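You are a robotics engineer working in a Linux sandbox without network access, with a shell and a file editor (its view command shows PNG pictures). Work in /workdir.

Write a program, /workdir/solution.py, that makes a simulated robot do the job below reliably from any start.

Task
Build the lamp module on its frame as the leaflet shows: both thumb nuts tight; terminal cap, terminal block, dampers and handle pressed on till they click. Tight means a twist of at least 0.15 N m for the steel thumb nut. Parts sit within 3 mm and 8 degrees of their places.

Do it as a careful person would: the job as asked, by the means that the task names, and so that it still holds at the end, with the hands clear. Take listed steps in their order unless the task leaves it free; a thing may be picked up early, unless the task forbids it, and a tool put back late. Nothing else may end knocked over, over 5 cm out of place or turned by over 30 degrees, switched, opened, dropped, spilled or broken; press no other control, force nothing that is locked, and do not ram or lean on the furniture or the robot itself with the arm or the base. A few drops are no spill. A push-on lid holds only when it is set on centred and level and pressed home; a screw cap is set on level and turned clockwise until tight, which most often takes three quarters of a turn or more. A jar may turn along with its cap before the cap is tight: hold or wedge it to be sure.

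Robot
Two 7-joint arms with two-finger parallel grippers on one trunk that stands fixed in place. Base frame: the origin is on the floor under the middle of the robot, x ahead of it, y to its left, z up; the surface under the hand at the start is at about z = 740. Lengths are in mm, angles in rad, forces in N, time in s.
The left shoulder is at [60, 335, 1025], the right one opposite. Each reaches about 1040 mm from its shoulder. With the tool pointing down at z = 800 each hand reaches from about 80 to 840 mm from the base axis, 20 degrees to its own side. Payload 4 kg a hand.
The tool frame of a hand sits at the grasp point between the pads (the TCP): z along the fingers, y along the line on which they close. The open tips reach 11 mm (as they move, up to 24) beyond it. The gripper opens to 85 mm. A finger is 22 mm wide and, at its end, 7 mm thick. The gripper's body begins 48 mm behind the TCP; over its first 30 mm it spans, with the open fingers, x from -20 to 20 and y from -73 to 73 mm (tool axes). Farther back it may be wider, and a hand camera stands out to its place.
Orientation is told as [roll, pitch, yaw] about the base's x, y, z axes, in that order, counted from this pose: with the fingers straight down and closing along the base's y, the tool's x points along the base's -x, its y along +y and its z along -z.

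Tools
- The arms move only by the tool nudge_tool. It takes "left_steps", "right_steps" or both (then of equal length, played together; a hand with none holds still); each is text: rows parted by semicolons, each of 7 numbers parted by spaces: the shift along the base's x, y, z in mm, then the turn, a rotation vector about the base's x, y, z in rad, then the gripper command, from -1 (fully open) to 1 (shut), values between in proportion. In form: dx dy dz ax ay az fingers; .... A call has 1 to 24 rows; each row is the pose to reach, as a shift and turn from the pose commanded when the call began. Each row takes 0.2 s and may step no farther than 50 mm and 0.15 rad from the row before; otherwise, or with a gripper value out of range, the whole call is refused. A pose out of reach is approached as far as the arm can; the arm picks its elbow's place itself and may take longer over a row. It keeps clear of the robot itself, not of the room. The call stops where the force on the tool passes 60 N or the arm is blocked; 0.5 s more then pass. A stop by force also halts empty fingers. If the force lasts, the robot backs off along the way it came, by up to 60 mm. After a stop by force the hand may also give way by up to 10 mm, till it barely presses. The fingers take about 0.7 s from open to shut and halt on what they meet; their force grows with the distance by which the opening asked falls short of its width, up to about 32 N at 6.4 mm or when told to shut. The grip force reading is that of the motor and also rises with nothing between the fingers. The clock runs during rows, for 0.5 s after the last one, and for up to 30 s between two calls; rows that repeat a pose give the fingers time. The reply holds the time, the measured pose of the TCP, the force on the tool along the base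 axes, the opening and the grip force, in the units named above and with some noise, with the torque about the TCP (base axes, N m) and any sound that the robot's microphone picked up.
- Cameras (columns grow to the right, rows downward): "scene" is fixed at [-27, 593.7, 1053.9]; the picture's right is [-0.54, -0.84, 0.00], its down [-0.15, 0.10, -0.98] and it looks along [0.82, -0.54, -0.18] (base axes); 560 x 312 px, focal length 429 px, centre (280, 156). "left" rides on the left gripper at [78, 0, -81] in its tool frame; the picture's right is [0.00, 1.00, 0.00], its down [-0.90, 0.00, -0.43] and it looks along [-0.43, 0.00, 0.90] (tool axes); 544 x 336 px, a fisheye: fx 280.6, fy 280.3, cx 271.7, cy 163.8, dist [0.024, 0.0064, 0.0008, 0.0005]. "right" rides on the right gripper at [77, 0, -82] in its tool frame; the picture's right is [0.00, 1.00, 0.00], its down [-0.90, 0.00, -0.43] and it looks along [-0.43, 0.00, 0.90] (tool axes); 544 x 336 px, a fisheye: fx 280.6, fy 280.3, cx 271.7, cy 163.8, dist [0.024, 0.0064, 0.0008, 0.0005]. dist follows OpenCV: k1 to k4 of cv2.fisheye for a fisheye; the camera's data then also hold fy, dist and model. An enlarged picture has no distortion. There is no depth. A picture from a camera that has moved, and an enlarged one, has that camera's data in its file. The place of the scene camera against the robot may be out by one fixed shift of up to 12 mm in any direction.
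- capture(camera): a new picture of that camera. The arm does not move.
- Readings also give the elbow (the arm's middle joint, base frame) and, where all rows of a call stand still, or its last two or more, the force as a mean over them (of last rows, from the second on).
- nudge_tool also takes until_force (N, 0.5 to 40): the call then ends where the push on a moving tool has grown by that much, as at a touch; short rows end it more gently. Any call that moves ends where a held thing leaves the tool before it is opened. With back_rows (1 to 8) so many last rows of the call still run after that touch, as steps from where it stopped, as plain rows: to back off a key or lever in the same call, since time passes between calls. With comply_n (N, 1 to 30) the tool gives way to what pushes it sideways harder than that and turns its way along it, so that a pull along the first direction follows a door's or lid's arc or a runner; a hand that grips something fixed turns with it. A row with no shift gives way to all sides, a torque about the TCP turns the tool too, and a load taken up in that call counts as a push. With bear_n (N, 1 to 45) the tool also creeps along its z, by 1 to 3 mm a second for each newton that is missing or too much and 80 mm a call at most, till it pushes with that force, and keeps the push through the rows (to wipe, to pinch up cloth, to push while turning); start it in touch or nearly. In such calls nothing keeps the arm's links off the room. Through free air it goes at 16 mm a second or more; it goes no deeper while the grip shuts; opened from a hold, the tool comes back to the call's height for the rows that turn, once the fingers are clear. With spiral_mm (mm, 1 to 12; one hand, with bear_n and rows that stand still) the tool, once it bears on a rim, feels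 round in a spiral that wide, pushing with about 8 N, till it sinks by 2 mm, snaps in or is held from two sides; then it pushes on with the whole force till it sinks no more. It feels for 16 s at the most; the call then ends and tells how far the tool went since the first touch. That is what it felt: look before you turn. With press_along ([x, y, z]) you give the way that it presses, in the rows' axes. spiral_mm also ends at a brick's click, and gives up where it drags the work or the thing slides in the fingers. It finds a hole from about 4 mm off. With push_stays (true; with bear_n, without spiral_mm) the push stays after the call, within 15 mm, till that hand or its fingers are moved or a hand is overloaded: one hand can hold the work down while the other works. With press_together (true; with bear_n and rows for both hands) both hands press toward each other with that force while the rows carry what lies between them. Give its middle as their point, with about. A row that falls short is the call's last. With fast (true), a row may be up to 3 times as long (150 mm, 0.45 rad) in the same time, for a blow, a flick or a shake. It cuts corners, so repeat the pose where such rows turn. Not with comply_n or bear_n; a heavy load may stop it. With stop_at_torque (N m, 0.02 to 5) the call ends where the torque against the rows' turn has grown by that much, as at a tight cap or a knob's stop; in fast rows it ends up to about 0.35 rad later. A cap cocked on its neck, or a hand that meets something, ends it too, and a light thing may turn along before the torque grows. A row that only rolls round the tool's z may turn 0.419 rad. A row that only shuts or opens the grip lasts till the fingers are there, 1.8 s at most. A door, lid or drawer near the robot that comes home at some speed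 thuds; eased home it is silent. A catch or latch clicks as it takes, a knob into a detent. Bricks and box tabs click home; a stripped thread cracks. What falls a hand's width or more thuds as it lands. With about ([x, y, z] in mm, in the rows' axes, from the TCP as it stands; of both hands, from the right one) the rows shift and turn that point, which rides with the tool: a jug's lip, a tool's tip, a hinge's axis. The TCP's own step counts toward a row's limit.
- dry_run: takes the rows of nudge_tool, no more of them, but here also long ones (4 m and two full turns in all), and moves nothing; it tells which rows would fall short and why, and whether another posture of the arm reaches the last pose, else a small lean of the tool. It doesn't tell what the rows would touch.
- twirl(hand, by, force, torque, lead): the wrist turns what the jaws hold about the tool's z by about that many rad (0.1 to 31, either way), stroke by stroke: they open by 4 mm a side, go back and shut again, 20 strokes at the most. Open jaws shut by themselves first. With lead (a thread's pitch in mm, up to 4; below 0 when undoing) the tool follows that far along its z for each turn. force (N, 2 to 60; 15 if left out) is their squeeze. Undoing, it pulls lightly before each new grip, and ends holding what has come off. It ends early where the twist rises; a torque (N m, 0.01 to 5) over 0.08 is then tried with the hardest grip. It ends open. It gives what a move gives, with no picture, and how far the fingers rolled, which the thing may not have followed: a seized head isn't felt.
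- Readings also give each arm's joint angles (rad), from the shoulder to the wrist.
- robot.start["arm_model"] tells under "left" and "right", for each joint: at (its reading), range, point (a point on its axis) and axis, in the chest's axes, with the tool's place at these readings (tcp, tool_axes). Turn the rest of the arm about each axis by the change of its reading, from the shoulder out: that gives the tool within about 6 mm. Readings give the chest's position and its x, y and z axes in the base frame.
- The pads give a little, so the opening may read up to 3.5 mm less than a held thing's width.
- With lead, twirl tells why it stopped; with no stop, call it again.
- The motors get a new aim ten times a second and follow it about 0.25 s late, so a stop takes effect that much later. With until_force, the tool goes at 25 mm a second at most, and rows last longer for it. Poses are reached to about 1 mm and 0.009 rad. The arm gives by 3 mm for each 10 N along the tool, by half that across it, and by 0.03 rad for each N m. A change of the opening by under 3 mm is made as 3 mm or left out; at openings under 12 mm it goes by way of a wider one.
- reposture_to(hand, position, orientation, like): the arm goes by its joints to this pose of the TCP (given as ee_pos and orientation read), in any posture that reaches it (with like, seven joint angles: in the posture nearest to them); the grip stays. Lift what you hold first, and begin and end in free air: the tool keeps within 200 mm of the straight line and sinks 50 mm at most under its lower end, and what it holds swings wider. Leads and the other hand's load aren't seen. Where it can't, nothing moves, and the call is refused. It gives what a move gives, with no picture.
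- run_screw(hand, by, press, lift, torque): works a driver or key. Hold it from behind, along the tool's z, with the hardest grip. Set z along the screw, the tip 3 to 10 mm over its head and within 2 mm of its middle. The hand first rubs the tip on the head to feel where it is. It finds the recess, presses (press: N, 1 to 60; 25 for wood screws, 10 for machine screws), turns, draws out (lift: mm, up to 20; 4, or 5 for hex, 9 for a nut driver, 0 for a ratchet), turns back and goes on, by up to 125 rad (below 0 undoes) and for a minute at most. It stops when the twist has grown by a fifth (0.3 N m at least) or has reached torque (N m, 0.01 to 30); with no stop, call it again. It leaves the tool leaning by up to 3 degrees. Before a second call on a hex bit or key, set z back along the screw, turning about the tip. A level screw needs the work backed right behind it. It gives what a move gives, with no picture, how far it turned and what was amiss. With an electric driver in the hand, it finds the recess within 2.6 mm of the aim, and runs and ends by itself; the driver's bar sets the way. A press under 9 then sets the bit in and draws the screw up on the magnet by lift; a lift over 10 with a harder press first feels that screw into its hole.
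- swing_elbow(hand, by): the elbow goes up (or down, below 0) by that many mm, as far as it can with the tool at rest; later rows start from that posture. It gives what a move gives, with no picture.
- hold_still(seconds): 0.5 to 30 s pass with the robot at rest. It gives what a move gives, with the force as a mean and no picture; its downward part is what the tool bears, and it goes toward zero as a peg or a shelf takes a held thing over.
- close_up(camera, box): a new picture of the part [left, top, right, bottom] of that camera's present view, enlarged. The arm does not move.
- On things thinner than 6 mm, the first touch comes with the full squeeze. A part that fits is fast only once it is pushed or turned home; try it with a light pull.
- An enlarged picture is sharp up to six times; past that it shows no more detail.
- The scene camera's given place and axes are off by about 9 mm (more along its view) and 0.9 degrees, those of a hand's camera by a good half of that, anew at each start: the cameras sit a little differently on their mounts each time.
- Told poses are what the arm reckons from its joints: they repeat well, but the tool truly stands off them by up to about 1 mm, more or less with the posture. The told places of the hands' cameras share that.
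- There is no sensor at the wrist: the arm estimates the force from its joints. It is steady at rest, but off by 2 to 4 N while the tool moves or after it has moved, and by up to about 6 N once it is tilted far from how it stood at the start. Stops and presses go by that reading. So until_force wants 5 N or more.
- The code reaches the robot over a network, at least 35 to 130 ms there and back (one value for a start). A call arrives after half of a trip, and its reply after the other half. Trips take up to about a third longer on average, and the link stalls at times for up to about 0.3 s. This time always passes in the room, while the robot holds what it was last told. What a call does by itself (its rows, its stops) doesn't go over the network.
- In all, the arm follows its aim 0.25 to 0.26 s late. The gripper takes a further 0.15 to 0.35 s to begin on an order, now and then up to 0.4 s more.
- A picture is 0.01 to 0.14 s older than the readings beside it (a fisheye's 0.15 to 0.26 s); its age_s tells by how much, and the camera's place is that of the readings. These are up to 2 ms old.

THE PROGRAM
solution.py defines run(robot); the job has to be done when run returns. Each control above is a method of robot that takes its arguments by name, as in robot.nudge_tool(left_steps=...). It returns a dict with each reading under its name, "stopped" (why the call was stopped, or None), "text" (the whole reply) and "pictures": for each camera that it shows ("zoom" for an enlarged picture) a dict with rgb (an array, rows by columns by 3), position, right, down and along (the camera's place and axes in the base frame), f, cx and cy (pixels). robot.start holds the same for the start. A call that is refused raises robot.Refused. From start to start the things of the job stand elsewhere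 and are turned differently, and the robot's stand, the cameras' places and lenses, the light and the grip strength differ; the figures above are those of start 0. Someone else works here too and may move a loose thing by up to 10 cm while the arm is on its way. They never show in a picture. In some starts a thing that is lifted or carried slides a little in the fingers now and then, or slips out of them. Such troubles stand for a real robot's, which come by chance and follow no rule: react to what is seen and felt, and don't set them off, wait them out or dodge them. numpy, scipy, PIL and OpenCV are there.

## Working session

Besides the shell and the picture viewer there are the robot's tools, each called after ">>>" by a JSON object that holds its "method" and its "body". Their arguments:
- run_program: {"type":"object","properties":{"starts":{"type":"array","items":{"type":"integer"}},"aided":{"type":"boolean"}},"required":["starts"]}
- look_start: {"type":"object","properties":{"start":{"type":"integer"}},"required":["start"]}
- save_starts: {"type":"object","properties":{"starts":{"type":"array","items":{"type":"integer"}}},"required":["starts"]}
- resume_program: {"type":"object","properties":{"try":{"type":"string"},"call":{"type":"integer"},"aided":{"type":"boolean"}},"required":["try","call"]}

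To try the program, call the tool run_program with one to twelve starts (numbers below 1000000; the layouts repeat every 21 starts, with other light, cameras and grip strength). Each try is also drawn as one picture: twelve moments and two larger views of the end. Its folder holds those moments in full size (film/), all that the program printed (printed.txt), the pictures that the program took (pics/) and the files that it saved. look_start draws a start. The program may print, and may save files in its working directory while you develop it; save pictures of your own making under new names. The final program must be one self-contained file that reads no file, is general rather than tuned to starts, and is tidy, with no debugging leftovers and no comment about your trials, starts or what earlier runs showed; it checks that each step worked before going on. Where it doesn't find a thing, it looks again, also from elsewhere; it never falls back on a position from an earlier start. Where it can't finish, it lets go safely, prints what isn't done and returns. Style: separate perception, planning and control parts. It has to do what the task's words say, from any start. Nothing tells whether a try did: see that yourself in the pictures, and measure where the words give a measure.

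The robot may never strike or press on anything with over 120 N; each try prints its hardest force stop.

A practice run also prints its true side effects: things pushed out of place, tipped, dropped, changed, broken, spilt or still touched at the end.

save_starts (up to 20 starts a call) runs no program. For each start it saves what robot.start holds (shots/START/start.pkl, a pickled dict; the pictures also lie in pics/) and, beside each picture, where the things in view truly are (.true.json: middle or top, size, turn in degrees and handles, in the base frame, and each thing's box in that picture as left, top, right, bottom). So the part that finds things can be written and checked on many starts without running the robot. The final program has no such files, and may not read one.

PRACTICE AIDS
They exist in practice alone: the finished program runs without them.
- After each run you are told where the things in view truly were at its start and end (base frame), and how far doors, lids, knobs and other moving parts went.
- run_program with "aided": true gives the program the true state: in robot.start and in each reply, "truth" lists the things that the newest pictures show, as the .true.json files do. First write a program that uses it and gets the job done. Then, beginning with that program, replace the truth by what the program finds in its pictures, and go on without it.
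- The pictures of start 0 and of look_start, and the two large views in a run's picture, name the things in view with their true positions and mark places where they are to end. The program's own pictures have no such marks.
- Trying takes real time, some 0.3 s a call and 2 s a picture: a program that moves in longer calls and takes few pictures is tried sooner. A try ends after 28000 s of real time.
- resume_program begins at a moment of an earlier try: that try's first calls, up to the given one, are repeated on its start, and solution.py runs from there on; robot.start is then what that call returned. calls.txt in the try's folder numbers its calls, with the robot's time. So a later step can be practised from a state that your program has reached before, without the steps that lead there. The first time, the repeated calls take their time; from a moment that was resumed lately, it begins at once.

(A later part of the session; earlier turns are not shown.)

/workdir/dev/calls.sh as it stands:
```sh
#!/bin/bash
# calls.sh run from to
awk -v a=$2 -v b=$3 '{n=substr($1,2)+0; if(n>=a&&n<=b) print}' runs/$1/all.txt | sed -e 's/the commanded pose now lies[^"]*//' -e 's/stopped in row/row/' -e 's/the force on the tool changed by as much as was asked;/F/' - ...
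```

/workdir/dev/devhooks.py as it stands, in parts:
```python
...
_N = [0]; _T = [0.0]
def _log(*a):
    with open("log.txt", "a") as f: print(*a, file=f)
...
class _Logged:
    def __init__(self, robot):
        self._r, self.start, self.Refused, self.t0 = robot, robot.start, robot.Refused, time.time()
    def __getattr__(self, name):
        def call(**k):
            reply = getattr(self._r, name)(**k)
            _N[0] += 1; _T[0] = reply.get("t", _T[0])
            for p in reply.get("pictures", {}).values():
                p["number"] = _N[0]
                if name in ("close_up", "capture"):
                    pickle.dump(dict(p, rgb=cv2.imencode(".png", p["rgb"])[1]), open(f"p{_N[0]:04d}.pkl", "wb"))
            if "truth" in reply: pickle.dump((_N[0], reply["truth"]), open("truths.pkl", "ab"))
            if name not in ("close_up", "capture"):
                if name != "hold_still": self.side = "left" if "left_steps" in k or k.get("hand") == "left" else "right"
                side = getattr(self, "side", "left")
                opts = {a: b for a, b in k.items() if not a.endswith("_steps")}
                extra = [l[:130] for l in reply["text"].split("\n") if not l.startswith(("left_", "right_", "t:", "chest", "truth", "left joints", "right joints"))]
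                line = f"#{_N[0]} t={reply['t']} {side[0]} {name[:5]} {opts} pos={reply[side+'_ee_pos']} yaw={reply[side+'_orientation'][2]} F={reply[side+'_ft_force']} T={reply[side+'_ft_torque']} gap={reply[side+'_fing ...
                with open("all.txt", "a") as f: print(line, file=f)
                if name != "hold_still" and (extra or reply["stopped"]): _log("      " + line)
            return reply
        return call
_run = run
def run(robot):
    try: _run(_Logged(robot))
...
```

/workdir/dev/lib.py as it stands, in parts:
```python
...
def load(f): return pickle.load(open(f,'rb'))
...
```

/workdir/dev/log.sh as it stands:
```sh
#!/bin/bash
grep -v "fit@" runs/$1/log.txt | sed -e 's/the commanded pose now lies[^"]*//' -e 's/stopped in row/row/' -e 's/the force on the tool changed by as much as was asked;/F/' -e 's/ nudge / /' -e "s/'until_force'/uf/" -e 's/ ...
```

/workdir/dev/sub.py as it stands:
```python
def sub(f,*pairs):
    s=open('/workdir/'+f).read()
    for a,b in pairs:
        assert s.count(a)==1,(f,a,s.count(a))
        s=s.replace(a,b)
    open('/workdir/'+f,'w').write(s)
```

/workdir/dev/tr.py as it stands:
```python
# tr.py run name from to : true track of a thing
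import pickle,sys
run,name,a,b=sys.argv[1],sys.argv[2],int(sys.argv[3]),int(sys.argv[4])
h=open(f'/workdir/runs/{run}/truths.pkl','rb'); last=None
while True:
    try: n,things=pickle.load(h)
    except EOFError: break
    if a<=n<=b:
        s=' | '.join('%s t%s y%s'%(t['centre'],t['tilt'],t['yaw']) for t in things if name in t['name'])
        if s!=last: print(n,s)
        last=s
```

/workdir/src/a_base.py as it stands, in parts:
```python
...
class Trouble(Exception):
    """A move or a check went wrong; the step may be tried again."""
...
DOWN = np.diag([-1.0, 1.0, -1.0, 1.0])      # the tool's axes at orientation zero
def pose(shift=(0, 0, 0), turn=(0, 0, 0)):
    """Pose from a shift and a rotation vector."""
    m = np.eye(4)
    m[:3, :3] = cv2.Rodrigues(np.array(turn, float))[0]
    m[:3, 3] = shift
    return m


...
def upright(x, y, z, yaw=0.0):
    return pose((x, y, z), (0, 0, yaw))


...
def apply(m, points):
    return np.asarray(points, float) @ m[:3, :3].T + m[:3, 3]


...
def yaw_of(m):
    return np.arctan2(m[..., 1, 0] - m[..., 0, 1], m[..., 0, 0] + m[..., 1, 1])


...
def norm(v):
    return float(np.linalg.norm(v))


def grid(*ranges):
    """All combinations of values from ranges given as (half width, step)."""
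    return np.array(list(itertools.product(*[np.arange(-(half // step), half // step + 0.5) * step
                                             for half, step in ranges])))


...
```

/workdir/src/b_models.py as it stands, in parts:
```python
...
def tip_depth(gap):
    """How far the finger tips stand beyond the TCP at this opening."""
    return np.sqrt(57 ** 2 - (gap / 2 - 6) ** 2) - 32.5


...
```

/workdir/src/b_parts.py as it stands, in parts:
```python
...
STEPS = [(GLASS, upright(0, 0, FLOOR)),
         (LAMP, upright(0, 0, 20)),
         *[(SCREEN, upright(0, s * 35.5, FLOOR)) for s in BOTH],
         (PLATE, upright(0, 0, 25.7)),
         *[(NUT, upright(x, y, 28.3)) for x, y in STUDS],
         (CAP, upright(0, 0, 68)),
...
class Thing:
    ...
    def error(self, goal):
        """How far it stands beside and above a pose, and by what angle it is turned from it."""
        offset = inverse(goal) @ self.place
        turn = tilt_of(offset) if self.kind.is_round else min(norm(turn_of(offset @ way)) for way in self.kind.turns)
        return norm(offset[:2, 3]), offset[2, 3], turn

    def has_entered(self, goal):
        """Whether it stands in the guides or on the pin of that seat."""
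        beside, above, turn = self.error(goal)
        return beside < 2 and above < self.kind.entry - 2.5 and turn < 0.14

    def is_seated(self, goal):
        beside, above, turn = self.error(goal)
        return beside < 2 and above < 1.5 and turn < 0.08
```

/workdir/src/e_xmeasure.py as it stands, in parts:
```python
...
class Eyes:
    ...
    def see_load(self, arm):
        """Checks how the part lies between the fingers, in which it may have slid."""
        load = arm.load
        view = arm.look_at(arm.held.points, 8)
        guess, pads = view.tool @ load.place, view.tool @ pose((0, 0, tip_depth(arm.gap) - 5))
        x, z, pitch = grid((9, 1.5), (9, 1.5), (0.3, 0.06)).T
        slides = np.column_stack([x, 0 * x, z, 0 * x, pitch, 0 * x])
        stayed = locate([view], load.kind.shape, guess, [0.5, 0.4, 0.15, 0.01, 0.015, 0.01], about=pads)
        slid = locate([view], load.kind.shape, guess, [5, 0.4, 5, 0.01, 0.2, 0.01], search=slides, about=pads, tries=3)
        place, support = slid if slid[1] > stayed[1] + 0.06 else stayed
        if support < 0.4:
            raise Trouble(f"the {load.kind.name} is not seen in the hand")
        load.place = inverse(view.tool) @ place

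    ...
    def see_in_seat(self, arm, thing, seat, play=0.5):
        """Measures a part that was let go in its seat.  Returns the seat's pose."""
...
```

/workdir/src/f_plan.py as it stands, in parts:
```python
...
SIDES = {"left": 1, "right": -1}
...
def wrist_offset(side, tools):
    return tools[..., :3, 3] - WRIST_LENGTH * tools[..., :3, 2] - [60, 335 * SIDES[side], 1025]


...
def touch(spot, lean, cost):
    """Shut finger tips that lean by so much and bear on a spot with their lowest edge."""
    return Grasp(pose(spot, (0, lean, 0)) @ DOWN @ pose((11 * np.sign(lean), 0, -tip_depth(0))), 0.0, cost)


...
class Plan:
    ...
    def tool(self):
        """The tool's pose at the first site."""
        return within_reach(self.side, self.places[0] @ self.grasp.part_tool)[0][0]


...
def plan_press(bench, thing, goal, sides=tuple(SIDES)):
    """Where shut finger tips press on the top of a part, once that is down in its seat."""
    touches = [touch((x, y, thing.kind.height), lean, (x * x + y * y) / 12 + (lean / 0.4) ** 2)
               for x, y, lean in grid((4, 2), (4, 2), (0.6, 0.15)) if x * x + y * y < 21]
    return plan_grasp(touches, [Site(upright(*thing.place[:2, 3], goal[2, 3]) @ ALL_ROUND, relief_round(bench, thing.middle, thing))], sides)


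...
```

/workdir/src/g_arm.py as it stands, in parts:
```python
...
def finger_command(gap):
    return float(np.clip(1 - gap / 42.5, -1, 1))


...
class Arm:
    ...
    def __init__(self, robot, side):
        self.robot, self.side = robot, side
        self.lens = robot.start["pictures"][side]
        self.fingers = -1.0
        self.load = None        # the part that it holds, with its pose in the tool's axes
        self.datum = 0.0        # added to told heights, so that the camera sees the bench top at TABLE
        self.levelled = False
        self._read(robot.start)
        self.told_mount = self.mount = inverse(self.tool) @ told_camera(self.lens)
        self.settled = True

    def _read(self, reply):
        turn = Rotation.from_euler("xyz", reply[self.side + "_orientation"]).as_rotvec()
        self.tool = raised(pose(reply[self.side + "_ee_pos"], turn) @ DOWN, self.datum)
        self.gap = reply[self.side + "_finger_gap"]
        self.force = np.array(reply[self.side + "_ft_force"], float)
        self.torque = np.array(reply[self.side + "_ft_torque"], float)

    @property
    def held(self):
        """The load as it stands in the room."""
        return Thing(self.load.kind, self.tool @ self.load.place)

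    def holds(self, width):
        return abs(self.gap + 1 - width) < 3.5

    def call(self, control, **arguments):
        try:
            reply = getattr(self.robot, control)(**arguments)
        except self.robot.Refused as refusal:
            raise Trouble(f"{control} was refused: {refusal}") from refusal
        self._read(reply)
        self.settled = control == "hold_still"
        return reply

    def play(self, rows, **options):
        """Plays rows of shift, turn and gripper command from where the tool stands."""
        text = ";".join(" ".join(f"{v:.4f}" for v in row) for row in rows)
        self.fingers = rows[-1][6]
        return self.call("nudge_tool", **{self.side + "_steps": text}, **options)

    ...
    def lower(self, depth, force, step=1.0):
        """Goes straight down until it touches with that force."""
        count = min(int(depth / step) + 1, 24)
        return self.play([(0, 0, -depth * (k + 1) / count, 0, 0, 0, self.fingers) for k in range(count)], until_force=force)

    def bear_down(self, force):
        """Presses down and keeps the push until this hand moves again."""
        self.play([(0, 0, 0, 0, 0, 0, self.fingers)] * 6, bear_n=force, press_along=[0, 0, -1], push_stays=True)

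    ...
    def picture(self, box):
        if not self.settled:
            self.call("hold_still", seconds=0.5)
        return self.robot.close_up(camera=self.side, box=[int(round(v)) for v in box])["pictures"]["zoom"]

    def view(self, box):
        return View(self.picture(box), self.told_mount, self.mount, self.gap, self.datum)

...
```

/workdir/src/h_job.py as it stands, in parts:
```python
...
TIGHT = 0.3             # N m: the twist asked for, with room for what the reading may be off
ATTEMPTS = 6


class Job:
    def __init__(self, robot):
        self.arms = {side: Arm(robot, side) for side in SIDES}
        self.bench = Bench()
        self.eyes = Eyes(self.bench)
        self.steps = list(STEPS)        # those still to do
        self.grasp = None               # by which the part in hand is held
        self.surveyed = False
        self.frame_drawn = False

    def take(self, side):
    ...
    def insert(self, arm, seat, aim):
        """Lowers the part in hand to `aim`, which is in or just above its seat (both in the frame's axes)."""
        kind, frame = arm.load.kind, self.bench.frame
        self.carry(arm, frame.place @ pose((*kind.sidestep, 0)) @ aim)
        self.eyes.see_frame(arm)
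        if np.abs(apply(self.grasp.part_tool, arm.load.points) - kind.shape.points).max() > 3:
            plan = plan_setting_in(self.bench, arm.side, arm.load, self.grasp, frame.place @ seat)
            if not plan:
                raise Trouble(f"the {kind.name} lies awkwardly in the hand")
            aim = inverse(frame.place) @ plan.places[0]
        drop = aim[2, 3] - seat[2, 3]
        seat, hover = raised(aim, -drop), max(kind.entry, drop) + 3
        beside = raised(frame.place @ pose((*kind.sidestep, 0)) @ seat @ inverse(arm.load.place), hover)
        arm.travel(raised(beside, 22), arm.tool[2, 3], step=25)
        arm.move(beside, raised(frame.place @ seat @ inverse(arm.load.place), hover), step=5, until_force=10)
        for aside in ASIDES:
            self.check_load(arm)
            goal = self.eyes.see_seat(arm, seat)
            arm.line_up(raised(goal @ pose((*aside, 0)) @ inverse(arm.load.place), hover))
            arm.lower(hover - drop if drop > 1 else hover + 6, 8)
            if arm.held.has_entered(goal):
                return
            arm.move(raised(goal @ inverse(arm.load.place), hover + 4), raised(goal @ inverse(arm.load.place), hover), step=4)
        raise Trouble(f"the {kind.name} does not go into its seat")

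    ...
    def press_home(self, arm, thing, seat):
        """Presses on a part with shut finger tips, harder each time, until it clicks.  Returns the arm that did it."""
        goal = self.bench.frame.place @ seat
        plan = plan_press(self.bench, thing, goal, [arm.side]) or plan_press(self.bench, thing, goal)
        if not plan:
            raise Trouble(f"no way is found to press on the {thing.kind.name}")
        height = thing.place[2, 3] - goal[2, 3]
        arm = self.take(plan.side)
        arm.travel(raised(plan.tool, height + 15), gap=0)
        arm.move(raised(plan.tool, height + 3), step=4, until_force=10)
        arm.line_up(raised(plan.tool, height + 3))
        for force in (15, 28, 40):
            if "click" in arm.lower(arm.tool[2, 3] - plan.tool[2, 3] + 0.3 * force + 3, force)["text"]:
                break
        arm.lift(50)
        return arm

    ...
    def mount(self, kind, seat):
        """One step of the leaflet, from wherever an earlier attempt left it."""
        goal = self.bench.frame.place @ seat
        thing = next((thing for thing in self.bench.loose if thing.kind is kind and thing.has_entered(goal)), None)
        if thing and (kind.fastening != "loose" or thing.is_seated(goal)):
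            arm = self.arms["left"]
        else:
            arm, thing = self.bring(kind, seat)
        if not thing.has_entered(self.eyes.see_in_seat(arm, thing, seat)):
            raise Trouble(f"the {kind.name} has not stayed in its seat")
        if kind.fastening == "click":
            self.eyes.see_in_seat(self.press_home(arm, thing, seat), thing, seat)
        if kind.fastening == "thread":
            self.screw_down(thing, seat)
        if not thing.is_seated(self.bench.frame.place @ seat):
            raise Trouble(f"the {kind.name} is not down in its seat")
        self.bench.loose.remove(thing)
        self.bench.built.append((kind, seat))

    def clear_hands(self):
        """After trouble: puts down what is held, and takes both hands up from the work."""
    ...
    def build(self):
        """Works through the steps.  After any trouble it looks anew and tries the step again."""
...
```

View /tmp/m.png

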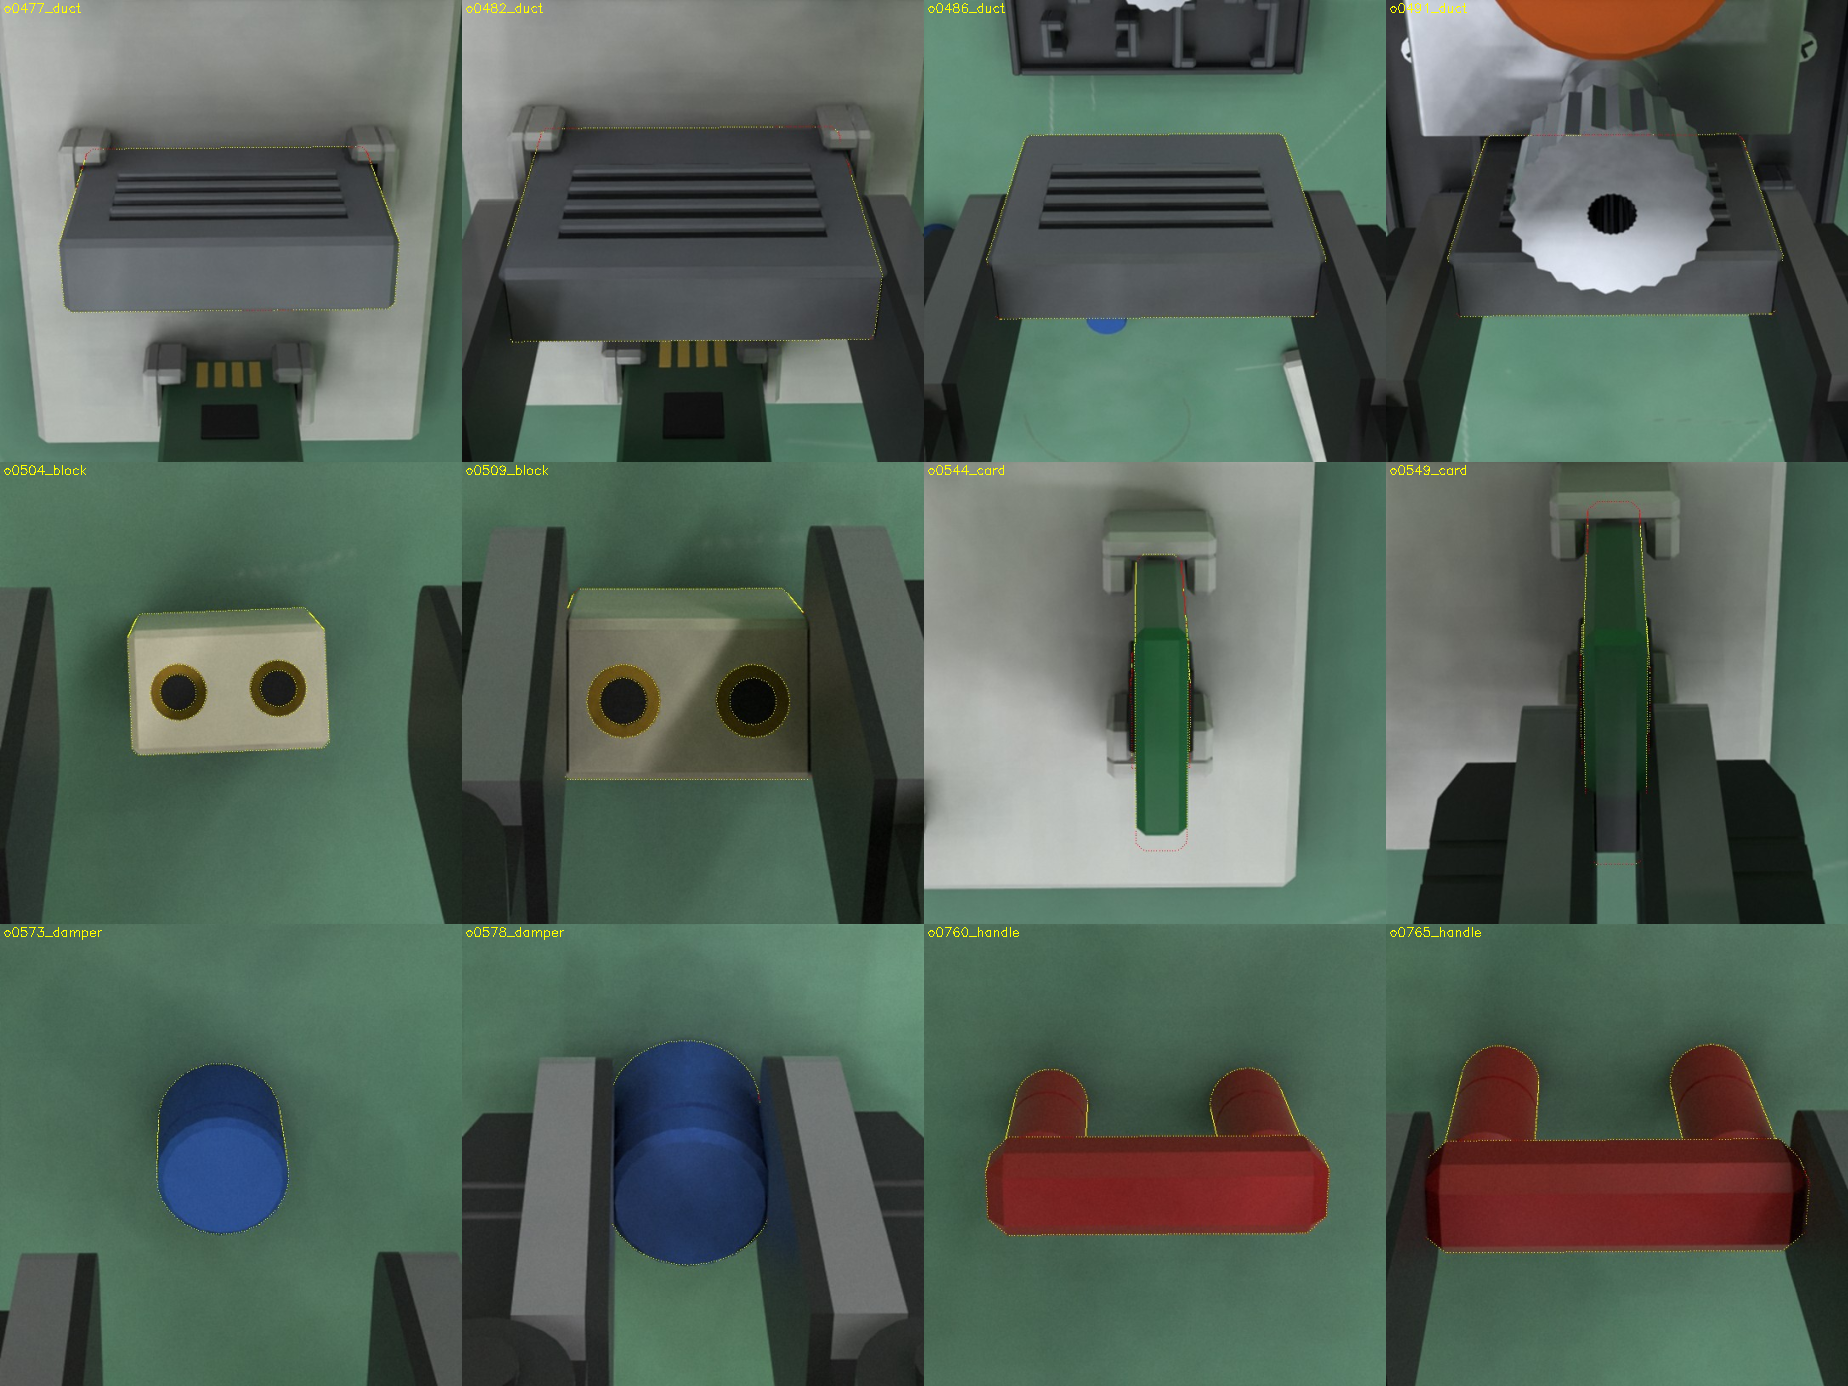

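```bash
cd /workdir && python3 - <<'EOF'
exec(open('dev/sub.py').read())
sub('src/g_arm.py',
('''        self.fingers = -1.0
''','''        self.clicks = 0         # how many were heard during its calls
'''),
('''        self._read(robot.start)
''','''        self._read(robot.start)
        self.fingers = finger_command(self.gap)
'''),
('''        self.torque = np.array(reply[self.side + "_ft_torque"], float)
''',''),
('''        self._read(reply)
        self.settled = control == "hold_still"
''','''        self.clicks += any(line.startswith("heard") and ("snap" in line or "click" in line) for line in reply["text"].splitlines())
        if control != "close_up":
            self._read(reply)
            self.settled = control == "hold_still"
'''),
('''self.robot.close_up(camera=self.side, box=[int(round(v)) for v in box])''','''self.call("close_up", camera=self.side, box=[int(round(v)) for v in box])'''),
('''    def bear_down(self''','''    def press(self, most):
        """Presses down from a touch, harder step by step, until a click is heard or the force is `most`; then eases off.

        The outstretched arm gives outward under load, so the aim is led inward to keep the push straight.
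        """
        idle, clicks, total = self.force, self.clicks, np.zeros(3)
        outward = wrist_offset(self.side, self.tool)[:2] / norm(wrist_offset(self.side, self.tool)[:2])
        for _ in range(18):
            push = self.force - idle
            if self.clicks > clicks or push[2] > most:
                break
            depth = np.clip(0.8 * (most + 1 - push[2]), 2, 4.5)
            step = np.append(0.35 * push[:2] - 0.25 * depth * outward, -depth)
            if self.play([(*step * share, 0, 0, 0, self.fingers) for share in (0.5, 1, 1, 1)])["stopped"]:
                return
            total += step
        self.play([(*-total * share, 0, 0, 0, self.fingers) for share in np.linspace(0.125, 1, 8)])

    def bear_down(self'''))
sub('src/b_parts.py',
('''    @property
    def height(self):''','''    @property
    def rest(self):
        """So high above its seat it stands until it is fastened."""
        return {"loose": 0.0, "click": 1.3, "thread": 5.0}[self.fastening]

    @property
    def height(self):'''),
('''return beside < 2 and above < 1.5 and turn < 0.08''','''return beside < 2 and above < 2.2 and turn < 0.08'''))
sub('src/e_xmeasure.py',
('''        guess, pads = view.tool @ load.place, view.tool @ pose((0, 0, tip_depth(arm.gap) - 5))
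        x, z, pitch = grid((9, 1.5), (9, 1.5), (0.3, 0.06)).T
        slides = np.column_stack([x, 0 * x, z, 0 * x, pitch, 0 * x])
''','''        guess = view.tool @ load.place
        pads = upright(*apply(view.tool, (0, 0, tip_depth(arm.gap) - 5)), yaw_of(view.tool @ DOWN))
        slides = grid((0, 1), (0, 1), (6, 1), (0, 1), (0.3, 0.04), (0, 1)) - (0, 0, 4, 0, 0, 0)
'''),
('[5, 0.4, 5, 0.01, 0.2, 0.01]','[0.3, 0.4, 5, 0.01, 0.2, 0.01]'))
sub('src/h_job.py',
('''            arm.lower(hover - drop if drop > 1 else hover + 6, 8)
            if arm.held.has_entered(goal):
                return
''','''            arm.lower(hover - drop if drop > 1 else hover + 8, 8)
            if arm.held.error(goal)[1] < drop + kind.rest + min(kind.entry / 2.5, 2.2):
                return
'''),
('''        for force in (15, 28, 40):
            if "click" in arm.lower(arm.tool[2, 3] - plan.tool[2, 3] + 0.3 * force + 3, force)["text"]:
                break
''','''        arm.lower(height + 12, 6)
        arm.press(FIRM)
'''),
('''ATTEMPTS = 6
''','''FIRM = 51.0             # N: the hardest push on a part
ATTEMPTS = 6
'''),
('''        self.surveyed = False
        self.frame_drawn = False
''','''        self.clicks_before = 0          # those heard before the present step
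        self.surveyed = False
        self.frame_drawn = False

    @property
    def clicks(self):
        return sum(arm.clicks for arm in self.arms.values())
'''),
('''            self.eyes.see_in_seat(self.press_home(arm, thing, seat), thing, seat)
''','''            self.eyes.see_in_seat(self.press_home(arm, thing, seat), thing, seat)
            if self.clicks == self.clicks_before:
                raise Trouble(f"the {kind.name} has not clicked")
'''),
('''        self.bench.built.append((kind, seat))
''','''        self.bench.built.append((kind, seat))
        self.clicks_before = self.clicks
'''))
sub('src/f_plan.py',
('''    touches = [touch((x, y, thing.kind.height), lean, (x * x + y * y) / 12 + (lean / 0.4) ** 2)
               for x, y, lean in grid((4, 2), (4, 2), (0.6, 0.15)) if x * x + y * y < 21]
''','''    top = thing.kind.height
    touches = [touch((x, y, top), 0.0, (x / 7) ** 2 + (y / 4) ** 2) for x, y in grid((8, 2), (4, 2))]
    touches += [touch((x, y, top), lean, 0.5 + (x / 2) ** 2 + (y / 4) ** 2 + (lean / 0.4) ** 2)
                for x, y, lean in grid((4, 1), (4, 2), (0.6, 0.1)) if lean]
'''))
sub('dev/devhooks.py',
('''_run = run
''','''RESUME = None
_build = Job.build
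def _b(self):
    if RESUME:
        self.bench.built, self.steps, self.frame_drawn = STEPS[:RESUME[0]], STEPS[RESUME[0]:RESUME[1]], RESUME[0] > 0
    _build(self)
Job.build = _b
_press = Arm.press
def _pr(self, *a):
    self.robot.record = []; idle = self.force; _press(self, *a)
    _log("    press", " ".join("%.0f,%.0f,%.0f" % tuple(np.array(r[self.side + "_ft_force"]) - idle) + "*" * ("heard" in r["text"]) for r in self.robot.record))
Arm.press = _pr
_run = run
'''),
('''        self._r, self.start, self.Refused, self.t0 = robot, robot.start, robot.Refused, time.time()
''','''        self._r, self.start, self.Refused, self.t0, self.record = robot, dict(robot.start), robot.Refused, time.time(), []
        if "left" not in self.start.get("pictures", {}):
            self.start = dict(robot.hold_still(seconds=0.5), pictures={s: robot.capture(camera=s)["pictures"][s] for s in SIDES})
'''),
('''            _N[0] += 1;''','''            if name == "nudge_tool": self.record = self.record[-30:] + [reply]
            _N[0] += 1;'''))
EOF
cat > dev/mk.sh <<'EOF'
#!/bin/bash
# mk.sh ["python line"...]: dev build with extra lines appended
cd /workdir; printf '%s\n' "$@" > /tmp/extra.py; python3 dev/build.py dev/devhooks.py /tmp/extra.py && python3 -c "import solution"
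EOF
chmod +x dev/mk.sh; dev/mk.sh "RESUME=(9,12)"; dev/log.sh 016_start8 | grep "^MOUNT"; sed -n 519,523p runs/016_start8/calls.txt | cut -c1-100
```

```text
1879 lines
MOUNT #68 t=93 front glass (0.00 0.00 6.00 | 0.000 0.000 0.000)
MOUNT #97 t=131 lamp (0.00 0.00 20.00 | 0.000 0.000 0.000)
MOUNT #124 t=167 vent screen (0.00 -35.50 6.00 | 0.000 0.000 0.000)
MOUNT #154 t=215 vent screen (0.00 35.50 6.00 | 0.000 0.000 0.000)
MOUNT #185 t=263 clamp plate (0.00 0.00 25.70 | 0.000 0.000 0.000)
MOUNT #212 t=302 thumb nut (-38.00 0.00 28.30 | 0.000 0.000 0.000)
MOUNT #315 t=586 thumb nut (38.00 0.00 28.30 | 0.000 0.000 0.000)
MOUNT #448 t=922 terminal cap (0.00 0.00 68.00 | 0.000 0.000 0.000)
MOUNT #492 t=988 air duct (56.00 0.00 6.00 | 0.000 0.000 1.571)
MOUNT #521 t=1034 terminal block (76.00 20.00 6.00 | 0.000 0.000 0.000)
MOUNT #595 t=1132 terminal block (76.00 20.00 6.00 | 0.000 0.000 0.000)
MOUNT #611 t=1158 hour counter card (76.00 -20.00 6.00 | 0.000 0.000 1.571)
MOUNT #639 t=1199 damper (-54.00 -31.00 6.00 | 0.000 0.000 0.000)
MOUNT #686 t=1277 damper (-54.00 31.00 6.00 | 0.000 0.000 0.000)
MOUNT #727 t=1341 handle (-70.00 0.00 6.00 | 0.000 0.000 0.000)
519 1033.5 s hold_still
520 1033.5 s close_up
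521 1034.0 s close_up
522 1035.8 s nudge_tool
523 1037.0 s nudge_tool
```

>>> {"method": "resume_program", "body": {"try": "016_start8", "call": 521, "aided": true}}

```text
start 8: the program ran to its end; ended at 1274 s after 169 calls; force stops 0; side effects: none; picture: runs/017_start8/film.png
truly, at the start (base frame, mm): lamp frame middle [741.0, 73.0, 759.0], turned -114.0 degrees; front glass middle [586.0, 152.0, 745.0], turned -120.0 degrees; vent screen middle [742.0, -170.0, 762.0], turned 1.0 degrees; vent screen middle [743.0, -205.0, 762.0], turned 1.0 degrees; reflector lamp middle [702.0, 220.0, 768.0], turned -108.0 degrees; clamp plate middle [750.0, 363.0, 747.0], turned -99.0 degrees; air duct middle [744.0, -243.0, 764.0], turned 1.0 degrees; hour counter card middle [745.0, -280.0, 762.0], turned 1.0 degrees; steel thumb nut middle [551.0, 271.0, 755.0], turned -114.0 degrees; blue damper middle [522.0, -3.0, 748.0], turned -75.0 degrees; steel thumb nut middle [684.0, 385.0, 755.0], turned -84.0 degrees; blue damper middle [631.0, -126.0, 748.0], turned -121.0 degrees; terminal cap middle [803.0, 265.0, 748.0], turned -127.0 degrees; terminal block middle [630.0, -33.0, 752.0], turned -67.0 degrees; lamp handle middle [628.0, -192.0, 759.0], turned -86.0 degrees; slotted parts holder middle [744.0, -225.0, 748.0], turned -89.0 degrees
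truly, at the end (base frame, mm): lamp frame middle [709.0, 73.0, 759.0], turned -96.0 degrees; vent screen middle [673.0, 80.0, 760.0], turned -96.0 degrees; reflector lamp middle [709.0, 76.0, 788.0], turned -6.0 degrees; clamp plate middle [708.0, 77.0, 774.0], turned -96.0 degrees; air duct middle [703.0, 21.0, 762.0], turned -6.0 degrees; hour counter card middle [681.0, 2.0, 760.0], turned -6.0 degrees; steel thumb nut middle [713.0, 114.0, 783.0], turned 53.0 degrees; blue damper middle [522.0, -3.0, 748.0], turned -75.0 degrees; steel thumb nut middle [705.0, 39.0, 784.0], turned -69.0 degrees; blue damper middle [683.0, 133.0, 754.0], turned -127.0 degrees; terminal cap middle [709.0, 76.0, 816.0], turned 153.0 degrees; terminal block middle [721.0, -1.0, 758.0], turned -96.0 degrees; lamp handle middle [628.0, -192.0, 759.0], turned -86.0 degrees; slotted parts holder middle [743.0, -225.0, 748.0], turned -89.0 degrees
The lamp module is built.
```

```bash
cd /workdir && dev/log.sh 017_start8 | grep -v "load #" | sed -n '/^MOUNT/,$p' | grep -E "press|IN_SEAT|TROU|GRIP|heard"; grep -A14 -m1 "'until_force': 6" runs/017_start8/all.txt | cut -c1-130
```

```text
  GRIP #49 t=1094 terminal block(628.45 -32.72 739.84 | -0.000 0.000 1.986) plan[right w24 tip[ 0.   0.  12.5] lean0.27 c1.4]
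  IN_SEAT #78 terminal block (0.29 0.20 0.09 | 0.002 0.003 -0.005)
      #90 t=1159.0 r {} pos=[723.8, -2.8, 796.0] yaw=2.608 F=[-5.2, -1.5, 29.0] gap=0.0 ['heard: snap']
    press 1,-0,5 -0,-1,10 1,-0,14 0,-1,19 0,-1,21 -2,-1,27* -0,-1,0
  IN_SEAT #95 terminal block (-0.28 -0.49 0.16 | 0.003 0.001 0.000)
  GRIP #95 t=1164 hour counter card(744.90 -280.22 747.86 | 0.000 -0.000 0.020) plan[right w5.5 tip[12.  0. 12.] lean0.00 c3.8]
  IN_SEAT #124 hour counter card (0.10 0.08 0.78 | 0.001 -0.004 0.001)
  GRIP #124 t=1206 damper(631.88 -126.63 739.99 | 0.000 -0.000 -0.000) plan[left w15 tip[4. 0. 6.] lean0.09 c3.6]
  IN_SEAT #151 damper (0.20 0.45 2.00 | -0.001 -0.002 0.000)
      #159 t=1262.9 l {} pos=[681.1, 140.8, 786.6] yaw=1.838 F=[-0.2, 0.4, 15.0] gap=0.0 ['heard: snap']
    press -0,-1,6 -0,-1,11 -2,-2,16* -2,-3,0
  IN_SEAT #164 damper (0.18 0.18 0.40 | -0.001 -0.000 0.000)
#84 t=1150.9 r nudge {'until_force': 6} pos=[724.4, -2.6, 797.5] yaw=2.614 F=[-3.1, -0.2, 2.2] T=[-0.11, -0.33, 0.28] gap=0.0 ["st
#85 t=1152.2 r nudge {} pos=[724.2, -2.7, 797.4] yaw=2.613 F=[-2.3, -0.3, 7.6] T=[-0.18, -0.23, 0.13] gap=0.0 []
#86 t=1153.6 r nudge {} pos=[724.3, -2.8, 797.3] yaw=2.611 F=[-3.5, -1.3, 11.7] T=[0.01, -0.3, 0.29] gap=0.0 []
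#87 t=1154.9 r nudge {} pos=[724.2, -3.1, 797.2] yaw=2.611 F=[-2.5, -0.6, 16.0] T=[0.01, -0.19, 0.27] gap=0.0 []
#88 t=1156.2 r nudge {} pos=[724.6, -3.3, 796.7] yaw=2.609 F=[-3.0, -0.8, 21.0] T=[0.01, -0.13, 0.29] gap=0.0 []
#89 t=1157.6 r nudge {} pos=[724.8, -3.8, 796.4] yaw=2.607 F=[-2.7, -1.3, 23.6] T=[0.01, -0.09, 0.39] gap=0.0 []
#90 t=1159.0 r nudge {} pos=[723.8, -2.8, 796.0] yaw=2.608 F=[-5.2, -1.5, 29.0] T=[0.18, -0.19, 0.14] gap=0.0 ['heard: snap']
#91 t=1161.2 r nudge {} pos=[723.9, -3.1, 796.7] yaw=2.614 F=[-3.3, -1.2, 2.3] T=[0.03, -0.4, -0.01] gap=0.0 []
#92 t=1163.4 r nudge {} pos=[724.2, -3.0, 847.1] yaw=2.614 F=[-1.6, 1.8, 1.1] T=[-0.45, -0.31, 0.08] gap=0.0 []
#93 t=1164.4 r hold_ {'seconds': 0.5} pos=[724.2, -3.1, 846.9] yaw=2.614 F=[-1.4, 1.9, 1.2] T=[-0.45, -0.29, 0.06] gap=0.0 []
#96 t=1166.8 r nudge {} pos=[724.1, -2.9, 877.1] yaw=2.614 F=[-2.2, 0.7, -0.6] T=[-0.27, -0.4, -0.16] gap=0.0 []
#97 t=1167.9 r nudge {} pos=[723.9, -3.1, 875.6] yaw=2.614 F=[-1.8, 0.8, -1.0] T=[-0.29, -0.33, -0.04] gap=15.9 []
#98 t=1171.2 r nudge {} pos=[733.2, -280.7, 825.1] yaw=-3.114 F=[-1.0, 0.4, 0.9] T=[-0.35, -0.14, 0.05] gap=15.9 []
#99 t=1172.3 r hold_ {'seconds': 0.5} pos=[733.4, -280.5, 825.6] yaw=-3.114 F=[-1.0, 0.5, 0.8] T=[-0.36, -0.14, 0.05] gap=15.9 []
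#101 t=1173.4 r nudge {} pos=[733.2, -280.7, 812.8] yaw=-3.123 F=[-0.8, -0.7, 0.8] T=[-0.03, -0.16, -0.11] gap=15.9 []
```

```bash
cd /workdir && dev/mk.sh "ATTEMPTS=3"
```

```text
1879 lines
```

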